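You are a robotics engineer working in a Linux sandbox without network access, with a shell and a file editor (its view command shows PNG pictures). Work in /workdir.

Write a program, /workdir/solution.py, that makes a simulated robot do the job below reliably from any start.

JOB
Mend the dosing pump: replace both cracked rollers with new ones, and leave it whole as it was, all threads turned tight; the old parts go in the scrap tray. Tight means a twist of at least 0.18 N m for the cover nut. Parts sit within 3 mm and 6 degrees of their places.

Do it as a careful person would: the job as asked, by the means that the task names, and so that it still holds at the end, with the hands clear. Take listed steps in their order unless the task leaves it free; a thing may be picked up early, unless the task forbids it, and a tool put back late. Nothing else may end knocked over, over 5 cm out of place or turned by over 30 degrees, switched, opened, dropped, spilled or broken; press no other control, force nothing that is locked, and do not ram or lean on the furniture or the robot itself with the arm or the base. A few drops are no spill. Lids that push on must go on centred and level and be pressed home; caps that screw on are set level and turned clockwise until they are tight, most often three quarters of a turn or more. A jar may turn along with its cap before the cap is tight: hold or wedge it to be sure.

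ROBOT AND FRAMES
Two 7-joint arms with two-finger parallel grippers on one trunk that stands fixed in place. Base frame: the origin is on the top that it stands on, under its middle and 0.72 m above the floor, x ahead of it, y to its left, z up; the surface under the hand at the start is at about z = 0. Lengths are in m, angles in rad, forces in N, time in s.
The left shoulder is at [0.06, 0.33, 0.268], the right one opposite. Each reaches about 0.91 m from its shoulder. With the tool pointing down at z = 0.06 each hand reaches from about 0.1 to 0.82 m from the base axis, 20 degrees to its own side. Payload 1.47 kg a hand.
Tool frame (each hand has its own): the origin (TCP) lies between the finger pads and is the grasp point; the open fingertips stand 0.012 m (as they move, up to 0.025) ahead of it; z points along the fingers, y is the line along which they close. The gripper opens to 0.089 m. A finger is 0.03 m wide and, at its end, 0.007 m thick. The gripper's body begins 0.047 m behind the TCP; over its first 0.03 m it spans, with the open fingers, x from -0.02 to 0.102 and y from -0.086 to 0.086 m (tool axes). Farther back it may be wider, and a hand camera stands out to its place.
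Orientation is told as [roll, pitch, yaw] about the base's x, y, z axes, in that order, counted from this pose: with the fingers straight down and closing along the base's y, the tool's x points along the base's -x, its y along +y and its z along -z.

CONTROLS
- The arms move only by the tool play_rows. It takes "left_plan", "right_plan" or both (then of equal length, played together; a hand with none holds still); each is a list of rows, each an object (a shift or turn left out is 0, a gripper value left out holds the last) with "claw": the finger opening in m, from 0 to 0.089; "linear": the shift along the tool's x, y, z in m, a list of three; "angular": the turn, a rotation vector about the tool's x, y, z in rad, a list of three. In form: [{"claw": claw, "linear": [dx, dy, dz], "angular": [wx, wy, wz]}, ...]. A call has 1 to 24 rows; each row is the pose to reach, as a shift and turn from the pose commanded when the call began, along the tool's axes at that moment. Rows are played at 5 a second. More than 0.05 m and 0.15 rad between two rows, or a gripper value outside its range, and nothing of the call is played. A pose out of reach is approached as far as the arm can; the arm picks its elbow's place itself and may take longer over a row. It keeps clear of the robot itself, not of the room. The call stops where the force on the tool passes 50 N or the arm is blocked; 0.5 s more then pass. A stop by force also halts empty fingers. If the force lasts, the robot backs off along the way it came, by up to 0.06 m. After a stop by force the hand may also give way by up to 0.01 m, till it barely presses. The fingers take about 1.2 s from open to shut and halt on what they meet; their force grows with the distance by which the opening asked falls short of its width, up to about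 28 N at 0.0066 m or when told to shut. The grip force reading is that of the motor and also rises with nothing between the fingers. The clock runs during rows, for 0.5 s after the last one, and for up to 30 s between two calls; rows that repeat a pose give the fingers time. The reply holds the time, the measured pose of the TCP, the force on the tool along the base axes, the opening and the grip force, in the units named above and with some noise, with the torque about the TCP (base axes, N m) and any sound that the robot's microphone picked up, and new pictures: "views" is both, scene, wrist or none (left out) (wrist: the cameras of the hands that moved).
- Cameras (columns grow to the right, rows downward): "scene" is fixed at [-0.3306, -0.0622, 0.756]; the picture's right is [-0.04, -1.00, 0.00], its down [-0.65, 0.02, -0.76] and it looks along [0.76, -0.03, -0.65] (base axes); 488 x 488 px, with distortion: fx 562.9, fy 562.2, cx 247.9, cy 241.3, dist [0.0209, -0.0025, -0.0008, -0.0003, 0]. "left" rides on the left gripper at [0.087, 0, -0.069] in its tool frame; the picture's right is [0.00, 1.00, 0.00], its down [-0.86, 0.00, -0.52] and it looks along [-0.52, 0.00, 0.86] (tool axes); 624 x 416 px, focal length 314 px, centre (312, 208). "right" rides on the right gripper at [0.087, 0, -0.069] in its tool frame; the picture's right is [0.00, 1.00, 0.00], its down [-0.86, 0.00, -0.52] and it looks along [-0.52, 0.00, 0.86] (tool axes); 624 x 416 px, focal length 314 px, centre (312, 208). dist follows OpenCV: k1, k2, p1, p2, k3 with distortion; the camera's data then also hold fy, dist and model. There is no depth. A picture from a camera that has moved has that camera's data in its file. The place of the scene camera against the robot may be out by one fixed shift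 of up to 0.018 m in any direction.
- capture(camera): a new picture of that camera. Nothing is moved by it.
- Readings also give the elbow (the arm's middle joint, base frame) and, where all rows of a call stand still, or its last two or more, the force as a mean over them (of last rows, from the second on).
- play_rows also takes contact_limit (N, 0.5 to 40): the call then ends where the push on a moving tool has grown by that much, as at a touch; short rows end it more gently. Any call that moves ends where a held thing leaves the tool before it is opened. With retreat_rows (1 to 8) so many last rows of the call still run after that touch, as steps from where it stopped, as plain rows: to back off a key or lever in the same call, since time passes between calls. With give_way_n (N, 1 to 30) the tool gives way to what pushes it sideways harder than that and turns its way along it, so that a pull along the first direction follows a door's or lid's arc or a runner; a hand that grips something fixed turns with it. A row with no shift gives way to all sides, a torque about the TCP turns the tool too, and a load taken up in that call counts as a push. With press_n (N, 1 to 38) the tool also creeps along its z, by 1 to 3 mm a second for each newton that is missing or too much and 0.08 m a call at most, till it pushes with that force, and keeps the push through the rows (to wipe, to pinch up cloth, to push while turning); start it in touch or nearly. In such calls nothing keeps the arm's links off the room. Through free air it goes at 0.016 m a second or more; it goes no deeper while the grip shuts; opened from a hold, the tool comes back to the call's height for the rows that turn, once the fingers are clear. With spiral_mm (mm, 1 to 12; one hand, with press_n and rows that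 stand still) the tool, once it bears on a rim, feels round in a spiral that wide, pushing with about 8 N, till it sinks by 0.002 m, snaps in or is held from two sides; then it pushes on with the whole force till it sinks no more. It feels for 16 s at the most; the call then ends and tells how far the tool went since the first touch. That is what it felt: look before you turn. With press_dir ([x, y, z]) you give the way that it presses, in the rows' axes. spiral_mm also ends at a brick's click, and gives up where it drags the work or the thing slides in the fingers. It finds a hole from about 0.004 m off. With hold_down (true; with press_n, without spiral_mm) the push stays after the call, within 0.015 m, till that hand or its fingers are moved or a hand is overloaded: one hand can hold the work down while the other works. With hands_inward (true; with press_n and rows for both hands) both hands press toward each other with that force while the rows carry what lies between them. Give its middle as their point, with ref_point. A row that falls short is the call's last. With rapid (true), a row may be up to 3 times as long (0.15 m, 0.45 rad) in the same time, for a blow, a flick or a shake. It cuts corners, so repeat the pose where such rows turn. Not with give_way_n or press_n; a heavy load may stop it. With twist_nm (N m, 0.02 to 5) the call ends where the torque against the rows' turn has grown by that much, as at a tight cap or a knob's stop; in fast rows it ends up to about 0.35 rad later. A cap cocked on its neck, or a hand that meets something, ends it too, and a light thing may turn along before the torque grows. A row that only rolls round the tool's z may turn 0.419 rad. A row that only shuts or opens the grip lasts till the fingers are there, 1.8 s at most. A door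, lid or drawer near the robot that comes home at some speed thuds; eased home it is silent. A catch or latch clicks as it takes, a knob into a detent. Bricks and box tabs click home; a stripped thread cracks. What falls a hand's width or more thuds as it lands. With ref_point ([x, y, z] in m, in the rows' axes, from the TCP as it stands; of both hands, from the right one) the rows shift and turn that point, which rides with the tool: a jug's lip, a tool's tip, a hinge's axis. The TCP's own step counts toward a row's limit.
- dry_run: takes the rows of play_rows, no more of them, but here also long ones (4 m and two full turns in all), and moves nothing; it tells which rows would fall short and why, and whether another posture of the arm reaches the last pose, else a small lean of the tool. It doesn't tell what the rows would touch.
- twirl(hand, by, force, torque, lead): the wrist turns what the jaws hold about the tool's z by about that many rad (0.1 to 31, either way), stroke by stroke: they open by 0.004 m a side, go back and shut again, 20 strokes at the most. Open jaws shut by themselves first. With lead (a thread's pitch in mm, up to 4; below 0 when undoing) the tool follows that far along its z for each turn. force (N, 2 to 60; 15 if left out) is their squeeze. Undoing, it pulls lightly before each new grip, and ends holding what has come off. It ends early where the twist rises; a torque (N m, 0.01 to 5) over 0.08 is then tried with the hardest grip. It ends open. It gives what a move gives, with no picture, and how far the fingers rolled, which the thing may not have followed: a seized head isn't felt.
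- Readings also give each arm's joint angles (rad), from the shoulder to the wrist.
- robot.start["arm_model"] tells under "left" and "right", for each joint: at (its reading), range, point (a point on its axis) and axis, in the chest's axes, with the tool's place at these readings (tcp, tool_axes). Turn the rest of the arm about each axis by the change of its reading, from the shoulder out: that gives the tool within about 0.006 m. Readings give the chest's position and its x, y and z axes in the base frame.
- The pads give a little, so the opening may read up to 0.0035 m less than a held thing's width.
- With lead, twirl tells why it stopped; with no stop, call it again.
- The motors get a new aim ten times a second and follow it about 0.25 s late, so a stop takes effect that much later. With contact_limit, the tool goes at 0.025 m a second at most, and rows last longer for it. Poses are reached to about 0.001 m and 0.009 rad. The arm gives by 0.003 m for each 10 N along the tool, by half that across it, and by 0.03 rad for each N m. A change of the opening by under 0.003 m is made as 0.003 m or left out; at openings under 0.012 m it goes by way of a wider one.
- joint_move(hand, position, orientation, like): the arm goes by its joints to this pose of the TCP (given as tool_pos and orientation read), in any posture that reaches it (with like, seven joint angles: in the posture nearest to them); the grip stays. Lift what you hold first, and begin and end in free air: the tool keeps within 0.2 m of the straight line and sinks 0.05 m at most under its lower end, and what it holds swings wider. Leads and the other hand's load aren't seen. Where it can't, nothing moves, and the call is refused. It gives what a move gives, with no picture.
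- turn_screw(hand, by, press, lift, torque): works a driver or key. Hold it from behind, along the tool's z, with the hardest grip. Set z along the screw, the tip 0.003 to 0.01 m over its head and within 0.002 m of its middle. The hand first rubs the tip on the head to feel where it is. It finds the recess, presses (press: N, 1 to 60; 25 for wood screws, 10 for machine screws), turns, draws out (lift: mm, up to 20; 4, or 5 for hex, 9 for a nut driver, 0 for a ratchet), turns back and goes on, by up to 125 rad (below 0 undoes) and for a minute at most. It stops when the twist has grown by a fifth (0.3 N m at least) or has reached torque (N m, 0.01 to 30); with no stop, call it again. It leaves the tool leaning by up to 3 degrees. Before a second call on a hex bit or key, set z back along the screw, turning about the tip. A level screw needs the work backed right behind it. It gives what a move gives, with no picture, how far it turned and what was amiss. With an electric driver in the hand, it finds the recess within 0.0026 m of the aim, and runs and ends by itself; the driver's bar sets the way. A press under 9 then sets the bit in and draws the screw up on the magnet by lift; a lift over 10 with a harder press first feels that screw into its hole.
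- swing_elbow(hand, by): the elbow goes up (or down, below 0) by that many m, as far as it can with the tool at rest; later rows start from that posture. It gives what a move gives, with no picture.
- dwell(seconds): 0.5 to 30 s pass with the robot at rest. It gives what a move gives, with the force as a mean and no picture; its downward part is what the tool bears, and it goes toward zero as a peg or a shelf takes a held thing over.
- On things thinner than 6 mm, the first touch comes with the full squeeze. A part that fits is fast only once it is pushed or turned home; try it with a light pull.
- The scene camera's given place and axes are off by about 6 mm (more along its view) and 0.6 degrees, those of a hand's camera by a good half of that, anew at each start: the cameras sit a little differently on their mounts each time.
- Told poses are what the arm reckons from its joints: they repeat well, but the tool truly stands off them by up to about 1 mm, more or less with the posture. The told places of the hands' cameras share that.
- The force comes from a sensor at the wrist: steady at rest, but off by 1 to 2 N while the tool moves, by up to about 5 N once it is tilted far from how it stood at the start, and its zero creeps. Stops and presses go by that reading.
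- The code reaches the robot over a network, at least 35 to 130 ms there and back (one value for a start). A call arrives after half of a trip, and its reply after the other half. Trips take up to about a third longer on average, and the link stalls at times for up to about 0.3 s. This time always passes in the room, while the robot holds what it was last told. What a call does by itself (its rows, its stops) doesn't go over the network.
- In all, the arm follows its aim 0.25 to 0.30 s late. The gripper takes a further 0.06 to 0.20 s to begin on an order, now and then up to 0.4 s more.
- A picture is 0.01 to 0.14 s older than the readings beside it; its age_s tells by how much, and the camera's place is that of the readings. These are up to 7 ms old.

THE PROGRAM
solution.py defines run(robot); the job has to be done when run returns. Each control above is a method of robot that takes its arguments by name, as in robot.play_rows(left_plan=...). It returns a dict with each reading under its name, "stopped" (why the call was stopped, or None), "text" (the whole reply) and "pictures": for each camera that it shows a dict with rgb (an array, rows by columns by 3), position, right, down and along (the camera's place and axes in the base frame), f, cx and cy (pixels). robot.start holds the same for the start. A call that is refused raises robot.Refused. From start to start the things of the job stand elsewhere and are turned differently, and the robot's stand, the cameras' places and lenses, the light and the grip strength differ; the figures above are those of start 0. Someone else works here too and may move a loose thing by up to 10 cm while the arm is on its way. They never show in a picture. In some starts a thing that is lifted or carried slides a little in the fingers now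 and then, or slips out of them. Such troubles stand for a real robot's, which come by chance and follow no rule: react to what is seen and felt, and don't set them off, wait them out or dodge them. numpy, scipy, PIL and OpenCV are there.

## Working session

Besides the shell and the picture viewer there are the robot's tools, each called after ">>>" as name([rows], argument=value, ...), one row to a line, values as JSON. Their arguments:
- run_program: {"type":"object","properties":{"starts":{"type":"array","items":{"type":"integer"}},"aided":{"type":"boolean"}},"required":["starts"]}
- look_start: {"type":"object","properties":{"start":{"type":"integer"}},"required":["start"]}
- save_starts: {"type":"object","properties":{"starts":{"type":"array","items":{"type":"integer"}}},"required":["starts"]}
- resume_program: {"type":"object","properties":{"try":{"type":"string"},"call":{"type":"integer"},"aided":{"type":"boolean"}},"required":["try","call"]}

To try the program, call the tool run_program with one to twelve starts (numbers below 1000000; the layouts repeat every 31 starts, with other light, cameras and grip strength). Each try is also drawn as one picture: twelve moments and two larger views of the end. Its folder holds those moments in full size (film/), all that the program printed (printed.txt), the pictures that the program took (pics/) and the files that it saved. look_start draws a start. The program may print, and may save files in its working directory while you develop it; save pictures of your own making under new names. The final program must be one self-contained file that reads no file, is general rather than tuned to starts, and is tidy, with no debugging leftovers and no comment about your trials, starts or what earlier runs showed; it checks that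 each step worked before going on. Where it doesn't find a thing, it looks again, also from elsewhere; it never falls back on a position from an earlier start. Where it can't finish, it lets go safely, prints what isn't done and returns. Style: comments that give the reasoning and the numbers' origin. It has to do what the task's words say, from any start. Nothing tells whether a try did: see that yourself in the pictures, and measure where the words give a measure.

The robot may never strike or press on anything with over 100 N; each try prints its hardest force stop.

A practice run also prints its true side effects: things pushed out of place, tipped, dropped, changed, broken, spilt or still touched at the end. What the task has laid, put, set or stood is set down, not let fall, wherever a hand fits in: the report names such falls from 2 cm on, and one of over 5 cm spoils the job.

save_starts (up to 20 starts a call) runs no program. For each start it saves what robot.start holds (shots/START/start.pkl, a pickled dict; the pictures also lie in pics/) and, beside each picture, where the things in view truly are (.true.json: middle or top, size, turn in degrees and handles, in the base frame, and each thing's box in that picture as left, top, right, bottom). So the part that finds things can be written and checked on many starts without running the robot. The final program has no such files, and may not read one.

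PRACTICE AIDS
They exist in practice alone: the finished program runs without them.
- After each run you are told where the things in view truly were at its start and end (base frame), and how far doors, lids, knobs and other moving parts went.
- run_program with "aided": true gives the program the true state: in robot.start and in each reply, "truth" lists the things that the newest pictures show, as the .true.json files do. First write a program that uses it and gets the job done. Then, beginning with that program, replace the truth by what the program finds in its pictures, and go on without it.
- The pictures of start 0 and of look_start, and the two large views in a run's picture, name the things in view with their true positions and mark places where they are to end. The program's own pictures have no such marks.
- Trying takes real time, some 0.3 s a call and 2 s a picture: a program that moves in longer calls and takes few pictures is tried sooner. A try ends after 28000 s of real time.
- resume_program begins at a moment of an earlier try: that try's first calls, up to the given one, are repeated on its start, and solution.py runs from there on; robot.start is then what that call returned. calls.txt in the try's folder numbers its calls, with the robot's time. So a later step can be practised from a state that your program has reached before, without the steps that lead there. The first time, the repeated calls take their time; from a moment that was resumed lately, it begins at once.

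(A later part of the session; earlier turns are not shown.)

```bash
cd /workdir && echo 122; grep -v "   pic\|roll ->\|  dry " runs/022_start122/log.txt | cut -c1-330 | sed -n '10,62p'; echo; echo 109; grep -v "   pic\|roll ->\|  dry " runs/022_start109/log.txt | cut -c1-330 | grep -B8 -A22 "slipped" | head -50
```

```text
122
[13 20s]   measure_pump -> ([161.6, -149.5], -1.575, 'err', [([-0.4, 0.5], (-0.005))], 'mount', [0.0015, -0.0022, -0.0039, 0.0037, 0.0006, -0.0001], 'gains', [0.97, 1.0, 1.031], 'left')
[13 20s] survey
[16 28s]   approach -> ([230.0, -169.0, 360.0], 0, 0.45, 'q', [0.9, 0.4, 0.2, 1.2, 0.3, 1.8, -2.0])
[19 31s]   approach -> ([253.0, 127.0, 360.0], 0, 0.45, 'q', [0.7, -0.4, -0.1, 2.0, 0.2, 1.9, -2.5])
[20 31s]   free_spots -> [([255.0, 30.0], 0), ([285.0, 25.0], 165), ([265.0, 60.0], 135)]
[20 31s]   survey -> [([144.0, 169.0, 33.0], 'err [-0.6, 0.2, 0.0] tilt 0 dyaw -0'), ([56.0, -55.0, 24.0], 'err [-1.1, 0.7, 0.0] tilt 0 dyaw 90'), ([11.0, 110.0, 24.0], 'err [0.4, 0.8, 0.0] tilt 0 dyaw 5')]
[20 31s] unscrew nut
[22 38s]   approach -> ([162.0, -88.0, 137.0], 104, 0.0, 'q', [0.4, -0.1, 0.9, 2.3, 0.1, 1.0, -0.1])
[23 40s]   lower -> (0.4, 'F', [-0.1, 0.0, 0.1])
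[25 40s]   reach_for -> [-2.8, 2.8]
[54 107s] lay_aside nut
[54 107s]   free_spots -> [([290.0, -155.0], 0), ([290.0, -125.0], 0), ([290.0, -185.0], 0)]
[55 108s]    swing_elbow [0.614, -0.075, 0.71, 2.29, 0.063, 0.909, 2.772]
[55 108s]    swing_elbow {'hand': 'left', 'by': 0.15} None ['left hand out of reach, approached as far as the arm can: row 1'] p [161.7, -87.7, 167.4] F [-0.1, 0.1, -0.2] w 0.0255
[57 113s]   approach -> ([289.0, -185.0, 28.0], 160, 0.0, 'q', [0.6, 0.6, 0.6, 1.8, -0.5, 0.8, 1.1])
[58 115s]    play_rows {'contact_limit': 3} stopped in row 7 (left hand): the force on the tool changed by as much as w [] p [289.6, -184.9, 31.4] F [0.0, 0.5, 0.7] w 0.0255
[58 115s]   lower -> (8.0, 'F', [0.0, 0.5, 0.7])
[60 118s] unscrew nut
[62 121s]   approach -> ([161.0, -212.0, 137.0], 101, 0.0, 'q', [0.6, 0.5, 1.0, 1.8, -0.5, 1.1, 0.3])
[63 124s]   lower -> (-0.2, 'F', [0.0, 0.2, 0.1])
[65 124s]   reach_for -> [0.11, 2.8]
[130 231s] lay_aside nut
[130 231s]   free_spots -> [([290.0, -115.0], 0), ([10.0, -160.0], 0), ([280.0, -85.0], 0)]
[138 236s]    play_rows {} stopped in row 15 (left hand): the held thing left the tool; the commanded pose is now the measured one ['heard: thud'] p [286.4, -255.4, 54.8] F [-0.1, -0.1, 0.2] w 0.0
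[138 236s]  FAIL lay_aside the nut slipped out of the fingers
Trying again: the nut slipped out of the fingers
[138 236s] search nut
[141 243s]   approach -> ([286.0, -254.0, 260.0], 0, 0.45, 'q', [0.7, 1.0, 1.1, 0.7, -0.5, 1.8, -1.7])
[142 243s]   recognise -> (True, [259.9, -261.3, 21.0], 'err [-1.1, 0.7, -10.0] tilt 90 dyaw -15')
[142 243s] pick_up nut
[143 246s]    swing_elbow [0.672, 1.035, 1.105, 0.728, -0.443, 1.791, -1.747]
[143 246s]    swing_elbow {'hand': 'left', 'by': 0.15} None ['left hand out of reach, approached as far as the arm can: row 1'] p [285.9, -254.0, 259.8] F [-0.3, 0.2, 0.0] w 0.0399
[146 253s]   approach -> ([260.0, -261.0, 31.0], 130, 0.0, 'q', [0.8, 0.8, 0.6, 1.5, -0.5, 1.0, 0.6])
[147 253s]   recognise -> (False, [259.9, -261.3, 21.0], 'err [-1.1, 0.7, -10.0] tilt 90 dyaw -15')
[147 253s] search nut
[149 258s]   approach -> ([260.0, -261.0, 260.0], 0, 0.45, 'q', [0.7, 1.0, 1.1, 0.8, -0.4, 1.7, -1.7])
[150 258s]   recognise -> (True, [259.2, -261.5, 21.0], 'err [-1.8, 0.5, -10.0] tilt 90 dyaw -15')
[151 260s]    swing_elbow [0.838, 0.843, 0.56, 0.838, 0.014, 1.688, -1.881]
[151 260s]    swing_elbow {'hand': 'left', 'by': 0.15} None ['left hand out of reach, approached as far as the arm can: row 1'] p [259.5, -261.6, 259.7] F [-0.4, 0.4, -0.1] w 0.0399
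[154 267s]   approach -> ([259.0, -262.0, 31.0], 130, 0.0, 'q', [1.1, 0.7, 0.1, 1.5, -0.1, 0.9, 0.4])
[155 267s]   recognise -> (False, [259.2, -261.5, 21.0], 'err [-1.8, 0.5, -10.0] tilt 90 dyaw -15')
[155 267s] search nut
[157 273s]   approach -> ([259.0, -262.0, 260.0], 0, 0.45, 'q', [0.8, 0.8, 0.6, 0.9, 0.0, 1.7, -1.9])
[158 273s]   recognise -> (False, [259.2, -261.5, 21.0], 'err [-1.8, 0.5, -10.0] tilt 90 dyaw -15')
[160 276s]   approach -> ([230.0, 0.0, 360.0], 0, 0.45, 'q', [0.3, -0.2, 0.5, 1.8, 0.4, 1.8, -2.3])
[161 276s]   recognise -> (False, [259.2, -261.5, 21.0], 'err [-1.8, 0.5, -10.0] tilt 90 dyaw -15')
[163 279s]   approach -> ([230.0, -200.0, 360.0], 0, 0.45, 'q', [0.7, 0.6, 0.7, 1.0, 0.1, 1.8, -1.8])
[164 279s]   recognise -> (False, [259.2, -261.5, 21.0], 'err [-1.8, 0.5, -10.0] tilt 90 dyaw -15')
[166 283s]   approach -> ([283.0, 160.0, 360.0], 0, 0.45, 'q', [0.1, -0.4, 0.3, 2.0, 0.3, 1.9, -2.7])
[167 283s]   recognise -> (False, [259.2, -261.5, 21.0], 'err [-1.8, 0.5, -10.0] tilt 90 dyaw -15')
[169 286s]   approach -> ([230.0, 1.0, 360.0], 0, 0.45, 'q', [0.3, -0.2, 0.5, 1.8, 0.4, 1.8, -2.3])
[170 286s]   recognise -> (False, [259.2, -261.5, 21.0], 'err [-1.8, 0.5, -10.0] tilt 90 dyaw -15')
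[172 288s]   approach -> ([282.0, -0.0, 360.0], 0, 0.45, 'q', [0.3, -0.0, 0.5, 1.7, 0.3, 1.8, -2.4])

109
[256 445s] pick_up cover
[258 449s]   approach -> ([300.0, -486.0, 86.0], -120, 0.0, 'q', [-0.3, -0.5, -0.3, 2.8, -0.2, 0.8, -1.5])
[259 449s]   recognise -> (True, [299.5, -485.5, 74.0], 'err [-0.5, -0.5, 0.0] tilt 0 dyaw -0')
[261 452s]   lower -> (-2.2, 'F', [-0.3, 0.0, 0.2])
[262 452s]   seen shows [0.1, -0.5, 0.0] 0.88 err [-0.5, -0.5, 0.0] tilt 0 dyaw -0
[263 454s]   close_on -> ([0.2, 0.0, 10.0], 'err [-0.5, -0.5, 0.0] tilt 0 dyaw -0', 0.012)
[264 455s] put_in cover
[266 457s]    play_rows {} stopped in row 9 (right hand): the held thing left the tool; the commanded pose is now the measured one ['heard: thud'] p [330.2, -380.3, 235.8] F [-0.5, 0.0, 0.1] w 0.0
[266 457s]  FAIL put_in the cover slipped out of the fingers
Trying again: the cover slipped out of the fingers
[266 457s] search cover
[269 465s]   approach -> ([335.0, -381.0, 260.0], 0, 0.45, 'q', [-1.6, -0.9, 1.1, 2.2, 0.4, 1.8, 2.3])
[270 465s]   recognise -> (True, [301.5, -504.1, 74.0], 'err [-0.5, -1.1, 0.0] tilt 0 dyaw -0')
[270 465s] pick_up cover
[271 467s]    swing_elbow [-0.286, -0.281, 0.14, 2.211, -0.035, 1.656, 2.981]
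[271 467s]    swing_elbow {'hand': 'right', 'by': 0.15} None ['right hand out of reach, approached as far as the arm can: row 1'] p [335.3, -381.2, 260.4] F [-0.2, 0.1, 0.0] w 0.04
[274 477s]   approach -> ([301.0, -504.0, 86.0], -101, 0.0, 'q', [0.7, -1.3, -1.2, 2.7, -1.1, 1.5, -1.1])
[275 477s]   recognise -> (True, [302.1, -501.7, 77.0], 'err [0.1, 1.3, 3.0] tilt 0 dyaw -0')
[277 480s]   lower -> (-0.2, 'F', [-0.4, 0.1, 0.2])
[278 480s]   seen shows [0.2, 0.5, 0.0] 0.88 err [0.1, 1.3, 3.0] tilt 0 dyaw -0
[279 481s]   close_on -> ([-0.2, 0.0, 12.0], 'err [0.1, 1.3, 3.0] tilt 0 dyaw -0', 0.012)
[280 482s] put_in cover
[281 484s]    swing_elbow [0.271, -0.634, -0.944, 2.773, -0.665, 0.894, -1.489]
[283 487s]   approach -> ([362.0, -274.0, 137.0], -135, 0.0, 'q', [0.4, -0.6, -0.2, 2.6, -0.1, 1.1, -0.5])
[284 487s]   seen check_grip [2.8, -1.5, 0.0] 0.55 err [0.3, -0.0, 2.7] tilt 0 dyaw 34
[285 492s]    play_rows {'contact_limit': 4} stopped in row 17 (right hand): the force on the tool changed by as much as [] p [362.2, -273.7, 140.4] F [0.0, 0.5, -1.5] w 0.012
[286 493s]    play_rows {'contact_limit': 6} stopped in row 2 (right hand): the force on the tool changed by as much as  [] p [362.9, -274.4, 140.2] F [-0.6, 0.3, -1.7] w 0.012
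[286 493s]   lower -> (5.2, 'F', [-0.6, 0.3, -1.7])
[290 513s]   seen shows [-0.5, -0.0, 0.0] 1.0 err [-0.5, -0.6, 0.0] tilt 0 dyaw 1
[290 513s] pick_up nut
[292 517s]   approach -> ([520.0, -256.0, 31.0], -170, 0.0, 'q', [0.3, 0.2, -0.1, 2.2, 0.0, 0.7, -0.0])
[293 517s]   recognise -> (True, [518.8, -256.3, 21.0], 'err [-1.2, -0.3, -1.0] tilt 0 dyaw -46')
```

```bash
cd /workdir && grep -v "   pic\|roll ->" runs/022_start114/log.txt | cut -c1-200 | awk '/pick_up new roller/{c++} c>=2' | head -24; echo; grep -v "   pic\|roll ->\|  dry " runs/022_start122/log.txt | cut -c1-170 | sed -n '63,200p' | grep -n "fetch\|park\|FAIL\|Trying\|stopped\|approach" | head -36; grep "wind_up\|seen " runs/022_start109/log.txt | cut -c1-200
```

```text
[209 366s] pick_up new roller
[209 366s]  FAIL pick_up the left arm has no way there
[209 366s] fetch new roller
[209 366s] park
[210 372s]   park -> ('left', [329.4, 597.6, 433.0], [0.627, -0.623, -0.89, 1.703, -0.494, 1.826, 0.265])
[211 376s]    joint_move [-0.756, -0.274, -0.024, 1.737, -0.003, 1.677, 0.002]
[211 376s] search new roller
[214 385s]   approach -> ([316.0, -216.0, 260.0], 0, 0.45, 'q', [0.4, -0.3, -0.1, 2.2, 0.1, 1.6, -2.8])
[215 385s]   recognise -> (False, [75.3, -254.4, 27.0], 'err [-0.7, -0.4, 0.0] tilt 0 dyaw 13')
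[217 389s]   approach -> ([230.0, -0.0, 360.0], 0, 0.45, 'q', [0.6, -0.1, 0.2, 1.8, 0.4, 1.8, -2.3])
[218 389s]   recognise -> (True, [73.7, -259.9, 24.0], 'err [-2.3, -5.9, -3.0] tilt 0 dyaw 13')
[218 389s] pick_up new roller
[218 389s]  FAIL pick_up the right arm has no way there
[218 389s] park
[220 398s]    joint_move [2.122, 0.283, -2.957, 1.744, 0.052, 1.672, -0.051]
[220 398s]   park -> ('right', [329.0, -598.9, 429.9], [2.122, 0.283, -2.957, 1.744, 0.052, 1.672, -0.051])
[220 398s]  FAIL fetch the right arm has no way there
Trying again: the right arm has no way there
[220 398s] pick_up new roller
[221 400s]    swing_elbow [-0.138, -0.325, -0.492, 1.735, -0.157, 1.688, -0.068]
[221 400s]    swing_elbow {'hand': 'left', 'by': 0.15} None ['left hand out of reach, approached as far as the arm can: row 1'] p [330.3, 597.4, 432.4] F [0.0, 0.0, -0.1] w 0.0308
[221 400s]  FAIL pick_up the left arm has no way there
[221 400s] fetch new roller
[221 400s] park

2:[173 288s]  FAIL search the nut is not to be seen
3:[173 288s]  FAIL pick_up the nut is not to be seen
4:Trying again: the nut is not to be seen
6:[175 292s]   approach -> ([259.0, -262.0, 260.0], 0, 0.45, 'q', [0.8, 0.9, 0.6, 0.8, -0.0, 1.7, -1.9])
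8:[178 295s]   approach -> ([230.0, 0.0, 360.0], 0, 0.45, 'q', [0.2, -0.2, 0.6, 1.8, 0.4, 1.8, -2.3])
10:[181 298s]   approach -> ([230.0, -200.0, 360.0], 0, 0.45, 'q', [0.7, 0.6, 0.7, 1.0, 0.1, 1.8, -1.8])
13:[183 299s]    swing_elbow {'hand': 'left', 'by': 0.15} None ['left hand out of reach, approached as far as the arm can: row 1'] p [229.9, -199.4, 359.9] F [-0.4, 0.3, -0.
14:[185 303s]   approach -> ([283.0, 160.0, 360.0], 0, 0.45, 'q', [0.4, -0.3, 0.1, 2.0, 0.2, 1.9, -2.7])
16:[188 305s]   approach -> ([230.0, 1.0, 360.0], 0, 0.45, 'q', [0.5, -0.2, 0.3, 1.8, 0.4, 1.8, -2.3])
19:[191 311s]   approach -> ([262.0, -434.0, 31.0], 70, 0.5, 'q', [1.0, 1.0, 0.3, 1.1, 0.1, 0.6, -0.8])
22:[194 316s]   approach -> ([218.0, -289.0, 260.0], 0, 0.45, 'q', [0.9, 0.9, 0.6, 0.8, 0.0, 1.7, -1.8])
24:[197 319s]   approach -> ([230.0, 0.0, 360.0], 0, 0.45, 'q', [0.3, -0.2, 0.5, 1.8, 0.4, 1.8, -2.3])
26:[200 322s]   approach -> ([230.0, -200.0, 360.0], 0, 0.45, 'q', [0.7, 0.6, 0.6, 1.0, 0.1, 1.8, -1.8])
28:[203 328s]   approach -> ([397.0, -182.0, 28.0], 70, 0.0, 'q', [0.8, 0.7, 0.3, 1.6, -0.2, 0.9, -0.8])
31:[206 332s]   approach -> ([394.0, -177.0, 260.0], 0, 0.45, 'q', [0.6, 0.9, 0.6, 0.7, -0.1, 1.9, -2.1])
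33:[209 335s]   approach -> ([230.0, 0.0, 360.0], 0, 0.45, 'q', [0.2, -0.2, 0.6, 1.8, 0.4, 1.8, -2.4])
35:[212 338s]   approach -> ([230.0, -200.0, 360.0], 0, 0.45, 'q', [0.6, 0.6, 0.8, 1.0, 0.0, 1.8, -1.8])
38:[214 340s]    swing_elbow {'hand': 'left', 'by': 0.15} None ['left hand out of reach, approached as far as the arm can: row 1'] p [231.3, -199.4, 360.0] F [0.6, 0.6, -0.1
39:[216 343s]   approach -> ([283.0, 160.0, 360.0], 0, 0.45, 'q', [0.3, -0.3, 0.1, 2.0, 0.2, 1.9, -2.7])
41:[219 346s]   approach -> ([230.0, 1.0, 360.0], 0, 0.45, 'q', [0.4, -0.2, 0.4, 1.8, 0.4, 1.8, -2.3])
43:[222 348s]   approach -> ([282.0, -0.0, 360.0], 0, 0.45, 'q', [0.4, -0.0, 0.3, 1.7, 0.3, 1.8, -2.4])
45:[223 348s]  FAIL pick_up the left arm has no way there
46:[223 348s] fetch nut
47:[223 348s] park
48:[224 353s]   park -> ('left', [329.8, 598.8, 431.7], [-0.141, -0.316, -0.497, 1.728, -0.15, 1.695, -2.047])
51:[228 366s]   approach -> ([230.0, -69.0, 260.0], 0, 0.45, 'q', [0.6, -0.3, 0.1, 2.3, 0.3, 1.5, -2.5])
53:[231 368s]   approach -> ([230.0, 0.0, 360.0], 0, 0.45, 'q', [0.7, -0.1, 0.2, 1.8, 0.4, 1.8, -2.3])
55:[234 371s]   approach -> ([282.0, -160.0, 360.0], 0, 0.45, 'q', [0.5, -0.3, -0.0, 2.0, 0.2, 1.9, -2.6])
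57:[237 375s]   approach -> ([230.0, 200.0, 360.0], 0, 0.45, 'q', [0.9, 0.5, 0.3, 1.0, 0.3, 1.8, -1.9])
60:[298 375s]  FAIL pick_up the right arm has no way there
61:[298 375s] park
63:[300 392s]   park -> ('right', [328.7, -598.6, 429.8], [2.117, 0.281, -2.951, 1.742, 0.051, 1.676, -0.051])
64:[300 392s]  FAIL fetch the right arm has no way there
65:Trying again: the right arm has no way there
67:[360 392s]  FAIL pick_up the left arm has no way there
68:[360 392s] fetch nut
[156 310s]   seen scrap [1.3, 0.1, 0.0] 0.88 err [-1.5, -0.7, 0.0] tilt 0 dyaw -0
[169 333s]   seen scrap [1.7, 0.2, 0.0] 0.92 err [-1.5, -0.7, 0.0] tilt 0 dyaw -0
[179 346s]   seen shows [-0.2, -0.4, 0.0] 0.83 err [-0.7, -0.2, -0.0] tilt 0 dyaw 5
[185 355s]   seen check_grip [-1.2, 0.0, 0.0] 1.0 err [0.1, 0.3, -0.5] tilt 1 dyaw -40
[189 360s]   seen shows [-0.3, 0.1, 0.0] 0.83 err [-0.9, -0.0, 0.0] tilt 0 dyaw -40
[201 369s]   seen shows [0.1, -0.5, 0.0] 1.0 err [-1.0, -0.1, -0.0] tilt 0 dyaw -38
[216 394s]   seen shows [-0.4, 0.1, 0.0] 0.71 err [-0.9, -0.1, -0.0] tilt 0 dyaw -38
[221 400s]   seen check_grip [-0.9, 0.3, 0.0] 0.86 err [-0.5, -0.4, 0.2] tilt 0 dyaw 7
[225 405s]   seen shows [-0.4, -0.3, 0.0] 0.92 err [0.0, -0.1, 0.0] tilt 0 dyaw 77
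[231 412s]   seen shows [-0.4, 0.3, 0.0] 0.98 err [-0.3, -0.2, 0.0] tilt 0 dyaw 0
[236 418s]   seen check_grip [-0.5, -0.3, 0.0] 0.91 err [-0.1, 0.4, -0.6] tilt 0 dyaw -15
[240 423s]   seen shows [-0.4, -0.3, 0.0] 0.75 err [-0.4, -0.6, 0.0] tilt 0 dyaw -0
[246 431s]   seen shows [-0.0, -0.0, 0.0] 0.96 err [-0.9, -0.6, 0.0] tilt 0 dyaw 0
[251 438s]   seen check_grip [-0.5, -0.2, 0.0] 0.82 err [0.2, 0.4, -0.2] tilt 0 dyaw 76
[256 445s]   seen shows [0.2, -0.4, 0.0] 1.0 err [-0.4, -0.6, 0.0] tilt 0 dyaw -9
[262 452s]   seen shows [0.1, -0.5, 0.0] 0.88 err [-0.5, -0.5, 0.0] tilt 0 dyaw -0
[278 480s]   seen shows [0.2, 0.5, 0.0] 0.88 err [0.1, 1.3, 3.0] tilt 0 dyaw -0
[284 487s]   seen check_grip [2.8, -1.5, 0.0] 0.55 err [0.3, -0.0, 2.7] tilt 0 dyaw 34
[290 513s]   seen shows [-0.5, -0.0, 0.0] 1.0 err [-0.5, -0.6, 0.0] tilt 0 dyaw 1
[296 520s]   seen shows [0.1, -0.2, 0.0] 0.74 err [-1.2, -0.3, -1.0] tilt 0 dyaw -46
[301 526s]   seen check_grip [0.4, 0.1, 0.0] 0.95 err [-1.5, -1.0, -0.9] tilt 0 dyaw -57
[307 536s]   seen shows [-0.0, -0.3, 0.0] 0.96 err [-0.3, 0.3, 0.0] tilt 0 dyaw -62
[355 622s]   wind_up -> (True, (0.0), [0.13, 0.19, 0.25, 0.38, 0.35, 0.23, 0.22, 0.18, 0.5], [318.3, -230.7, 136.3], 126.8)
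[358 626s]   seen shows [-0.2, 0.1, 0.0] 0.98 err [-0.3, 0.3, 0.0] tilt 0 dyaw -33
[364 632s]   seen shows [-0.5, 0.1, 0.0] 0.64 err [-0.4, 0.1, -1.0] tilt 0 dyaw 32
[369 638s]   seen check_grip [-1.0, -0.2, 0.0] 0.98 err [-0.1, 0.0, -1.2] tilt 0 dyaw -14
[373 643s]   seen shows [-0.0, -0.3, 0.0] 0.96 err [-0.8, -0.5, 0.0] tilt 0 dyaw 65
[410 715s]   wind_up -> (False, (0.01), [0.12, 0.18], [405.7, -318.4, 136.6], 127.0)
[419 726s]   wind_up -> (True, (0.01), [0.12, 0.18, 0.17, 0.19, 0.19, 0.34, 0.39, 0.31], [405.8, -317.9, 136.5], 126.9)
[422 729s]   seen shows [0.3, -0.0, 0.0] 0.98 err [-0.8, -0.5, 0.0] tilt 0 dyaw -89
```

View /workdir/runs/022_start122/film.png

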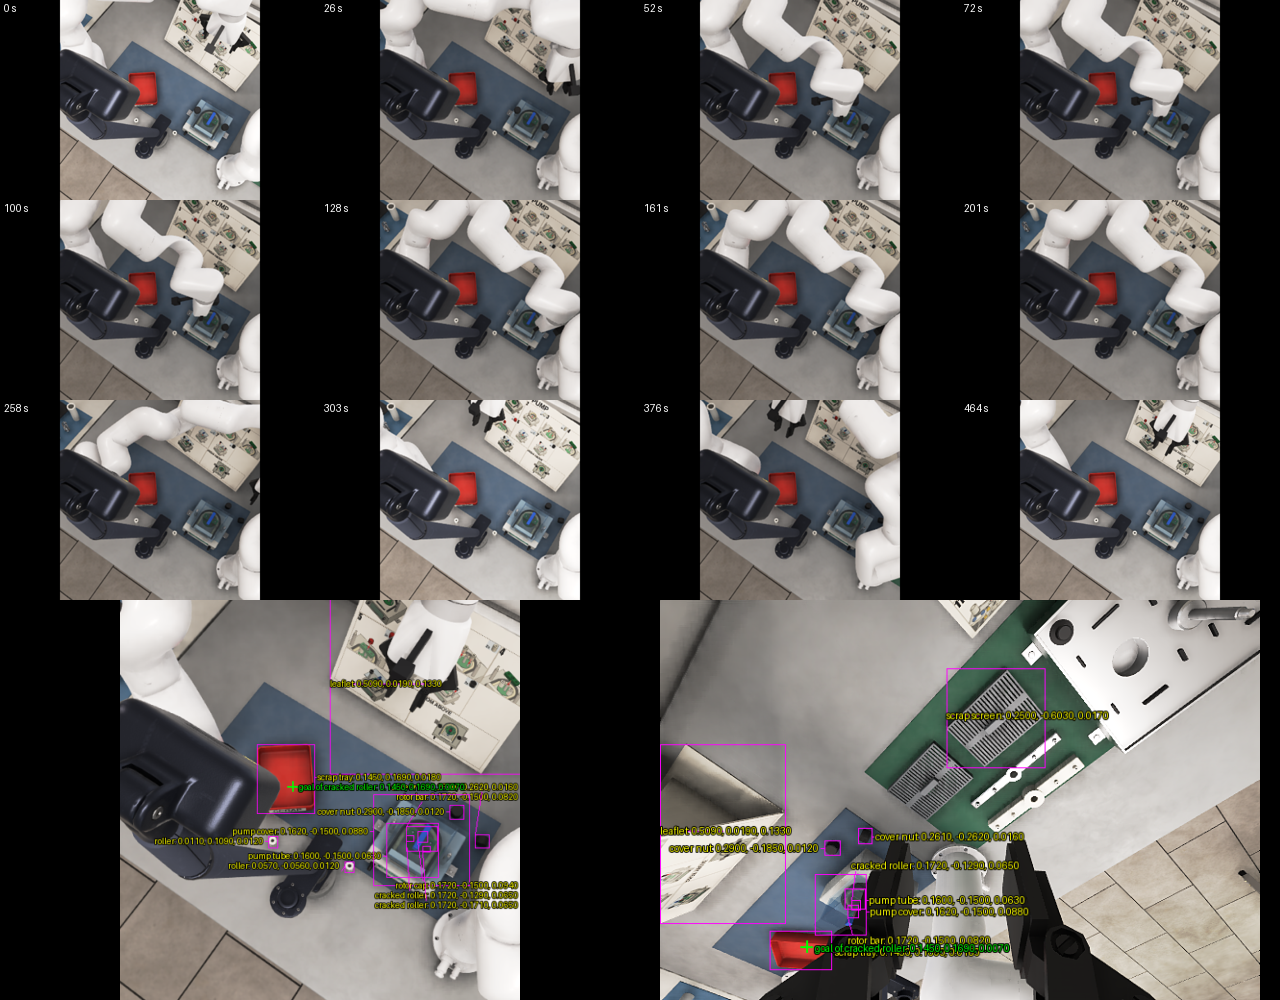

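```bash
cd /workdir; wc -l dev/*.py; cat dev/head.py dev/motion.py
```

```text
  174 dev/bench.py
   95 dev/debug.py
   16 dev/e1.py
   27 dev/e2.py
   46 dev/e3.py
   31 dev/e4.py
   19 dev/e5.py
   21 dev/e6.py
  730 dev/flow.py
   25 dev/guard.py
   11 dev/head.py
   58 dev/lib0.py
    1 dev/lim.py
  238 dev/motion.py
  115 dev/parts.py
  179 dev/vision.py
 1786 total
"""Mends the dosing pump with the left hand: strips it, scraps the two cracked rollers, fits new ones and builds it up again.

Lengths are in m and in the base frame unless said otherwise. Places come from the left hand's camera,
whose mount is measured on the pump itself; sizes are those of the pump's parts and of the gripper.
"""
import re

import cv2
import numpy as np
from scipy.optimize import least_squares
from scipy.spatial.transform import Rotation as Rot


# ---------------------------------------------------------------- the arms

WRIST_END = 2.8  # the last joint goes to 3.05 rad either way


class Failure(Exception):
    """A step that did not work and that its caller may try again or give up."""


class NoWay(Failure):
    """The arm cannot get to any of the poses asked."""


def wrap(a):
    return (a + np.pi) % (2 * np.pi) - np.pi


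def unit(angle):
    return np.array([np.cos(angle), np.sin(angle)])


def at(xy, z):
    return np.array([xy[0], xy[1], z], float)


def tool_axes(yaw, pitch=0.0, roll=0.0):
    """Tool axes (columns) for an orientation as the robot tells it."""
    return Rot.from_euler("xyz", [roll, pitch, yaw]).as_matrix() @ np.diag([-1.0, 1.0, -1.0])


class Arm:
    """One arm, moved by absolute poses (place, yaw, pitch) in the base frame."""

    def __init__(self, robot, side):
        self.robot, self.side = robot, side
        self.sign = 1 if side == "left" else -1
        self.shoulder = np.array(robot.start["arm_model"][side]["point"][0][:2], float)
        self.reply = robot.start
        self.gains, self.mount = None, np.zeros(6)  # of its camera: white balance and the error of its told pose
        self.heard = ""
        self.forget_aim()

    def read(self, name):
        return np.array(self.reply[self.side + "_" + name], float)

    @property
    def pos(self):
        return self.read("tool_pos")

    @property
    def axes(self):
        roll, pitch, yaw = self.read("orientation")
        return tool_axes(yaw, pitch, roll)

    @property
    def width(self):
        return float(self.read("grip_width"))

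    @property
    def yaw(self):
        return float(self.read("orientation")[2])

    @property
    def pitch(self):
        return float(self.read("orientation")[1])

    @property
    def joints(self):
        return self.read("joint angles")

    @property
    def wrist(self):
        """The last joint's angle, mirrored for the right arm; it grows with the yaw."""
        return self.sign * float(self.joints[6])

    def forget_aim(self):
        """Rows count from the commanded pose, which no reply tells; start again from the measured one."""
        self.aim, self.aim_axes, self.samples = self.pos, self.axes, 1

    def bearing(self, p):
        return np.arctan2(p[1] - self.shoulder[1], p[0] - self.shoulder[0])

    def wrist_for(self, p, yaw):
        """The last joint's angle (mirrored for the right arm) with the hand upright at p and the elbow up."""
        return wrap(yaw - self.bearing(p) - np.pi)

    def within_reach(self, p, yaw, pitch):
        """p, drawn toward the shoulder if the arm would have to be stretched for it.

        By the arm's model, upper arm and forearm span 0.65 m from a height of 0.268 m,
        and the wrist lies 0.25 m behind the TCP and 0.076 m to the shoulder's side of it.
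        """
        wrist = p - 0.25 * tool_axes(yaw, pitch)[:, 2]
        most = 0.076 + np.sqrt(max(0.635 ** 2 - (wrist[2] - 0.268) ** 2, 0))
        return p - at(unit(self.bearing(p)) * max(np.linalg.norm(wrist[:2] - self.shoulder) - most, 0), 0)

    def mend_posture(self):
        """Over many moves the elbow drifts sideways and down; up, it is clear of the room and the wrist keeps its range."""
        try:
            if self.joints[3] < 0.45:  # the elbow is stretched at 0.4 rad, and beyond that it bends the wrong way
                self.repose(self.pos - at(0.08 * unit(self.bearing(self.pos)), 0))
            elif abs(self.joints[2]) > 0.7:
                self.reply = self.robot.swing_elbow(hand=self.side, by=0.15)
                self.forget_aim()
        except self.robot.Refused:
            pass  # the posture stays, and each move is tried dry before it is made

    def repose(self, place, flipped=False):
        """Goes to a place by the joints, elbow up and wrist in mid-range.

        With the first and third joints half round (flipped), the hand is the same but the shoulder bulges the other way.
        """
        bearing = float(self.bearing(place))
        like = [min(bearing + np.pi, 3.0), 0.3, -3.0] if flipped else [bearing, 0.0, 0.0]
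        self.reply = self.robot.joint_move(hand=self.side, position=place.tolist(), like=like + [1.7, 0.0, 1.7, 0.0],
                                           orientation=[0.0, 0.0, wrap(bearing + np.pi)])
        self.forget_aim()

    def rows_to(self, poses, claw=None):
        """Rows for (place, axes) poses; turns of more than half a round stay continuous."""
        rows, before = [], np.zeros(3)
        for p, axes in poses:
            turn = Rot.from_matrix(self.aim_axes.T @ axes).as_rotvec()
            size = np.linalg.norm(turn)
            if size > 1e-6:
                turn = min((turn * (1 + k * 2 * np.pi / size) for k in (0, -1, 1)),
                           key=lambda t: np.linalg.norm(t - before))
            before = turn
            rows.append({"linear": (self.aim_axes.T @ (p - self.aim)).tolist(), "angular": turn.tolist()})
            if claw is not None:
                rows[-1]["claw"] = float(np.clip(claw, 0, 0.089))
        return rows

    def path(self, stops, step, turn_step):
        """Poses along straight lines through stops of (place, yaw, pitch); yaw None keeps the heading.

        The hand turns the way round that keeps the last joint inside its range.
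        """
        roll, pitch, yaw = Rot.from_matrix(self.aim_axes @ np.diag([-1.0, 1.0, -1.0])).as_euler("xyz")
        here, angles = self.aim, np.array([yaw, pitch, roll])
        wrist = self.wrist + wrap(self.wrist_for(here, yaw) - self.wrist)
        poses = []
        for p, yaw, pitch in stops:
            swing = wrap(self.bearing(p) - self.bearing(here))
            if yaw is None:
                goal, wrist = np.array([angles[0], pitch, 0.0]), wrist - swing
            else:
                goal = np.array([angles[0] + self.wrist_for(p, yaw) - wrist + swing, pitch, 0.0])
                wrist = self.wrist_for(p, yaw)
            n = int(max(1, np.ceil(np.linalg.norm(p - here) / step), np.ceil(np.linalg.norm(goal - angles) / turn_step)))
            poses += [(here + (p - here) * k / n, tool_axes(*(angles + (goal - angles) * k / n))) for k in range(1, n + 1)]
            here, angles = p, goal
        return poses

    def short_rows(self, rows):
        """The numbers (from 1) of the rows that the arm could not follow; nothing moves."""
        try:
            text = self.robot.dry_run(**{self.side + "_plan": rows})["text"]
        except self.robot.Refused:
            return [1]
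        listed = re.search(r"fall short: rows? ([^(]*)", text)
        return [int(n) for n in re.findall(r"\d+", listed.group(1))] if listed else []

    def trial(self, stops):
        """Whether the arm could follow these stops from where it is, and whether it would get to the last."""
        poses = self.path(stops, 0.1, 0.6)
        if len(poses) > 24:
            poses = self.path(stops, 0.3, 1.5)
        short = self.short_rows(self.rows_to(poses))
        return not short, len(poses) not in short

    def send(self, rows, **options):
        self.reply = self.robot.play_rows(**{self.side + "_plan": rows}, **options)
        self.heard += " ".join(re.findall(r"heard:.*", self.reply["text"]))
        return self.reply["stopped"]

    def play(self, poses, claw=None, **options):
        """One call. Returns why it stopped, or None."""
        self.send(self.rows_to(poses, claw), **options)
        short = "out of reach" in self.reply["text"]
        if self.reply["stopped"] or short or "press_n" in options:
            self.forget_aim()
        else:
            # Each pose is missed by a new 0.4 mm or so: the mean miss is the error of our own aim.
            self.aim, self.aim_axes = poses[-1]
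            if claw is None or claw > 0:
                self.samples = min(self.samples + 1, 5)
                self.aim = self.aim + (self.pos - self.aim) / self.samples
                miss = Rot.from_matrix(self.axes @ self.aim_axes.T).as_rotvec()
                self.aim_axes = Rot.from_rotvec(miss / self.samples).as_matrix() @ self.aim_axes
        if short:
            raise Failure("the %s arm cannot get to %s" % (self.side, np.round(poses[-1][0], 3)))
        return self.reply["stopped"]

    def follow(self, stops, claw=None, step=0.035, **options):
        poses = self.path(stops, step, 0.14)
        for k in range(0, len(poses), 24):
            stopped = self.play(poses[k:k + 24], claw, **options)
            if stopped:
                return stopped
        return None

    def move(self, p, yaw=None, pitch=0.0, **options):
        return self.follow([(np.array(p, float), yaw, pitch)], **options)

    def grip(self, width):
        """Sets the opening with the hand at rest."""
        self.send([{"claw": float(np.clip(width, 0, 0.089))}])
        return self.width

    def press(self, force, rows, **options):
        """Pushes along the fingers with that force for so many rows."""
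        self.send([{}] * rows, press_n=force, **options)
        self.forget_aim()

    @staticmethod
    def roll_rows(angle, lead, step):
        count = max(1, int(np.ceil(abs(angle) / step)))
        return [{"angular": [0, 0, a], "linear": [0, 0, lead * a / (2 * np.pi)]} for a in np.linspace(0, angle, count + 1)[1:].tolist()]

    def roll(self, angle, lead=0.0, **options):
        """Turns clockwise about the fingers' axis and follows a thread of that lead. Returns the angle made."""
        rows, wrist = self.roll_rows(angle, lead, 0.41), self.wrist
        if self.send(rows, **options) or "out of reach" in self.reply["text"]:
            self.forget_aim()
            return wrist - self.wrist
        self.aim = self.aim + self.aim_axes @ rows[-1]["linear"]
        self.aim_axes = self.aim_axes @ Rot.from_rotvec(rows[-1]["angular"]).as_matrix()
        return angle

    def free_roll(self, way):
        """How far the hand could roll from here, clockwise for way 1, before the wrist ends or the robot is in the way."""
        angle = way * max(WRIST_END + way * self.wrist, 0.01)
        rows = self.roll_rows(angle, 0.0, 0.25)
        short = self.short_rows(rows)
        return angle * max(min(short) - 2, 0) / len(rows) if short else angle
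```

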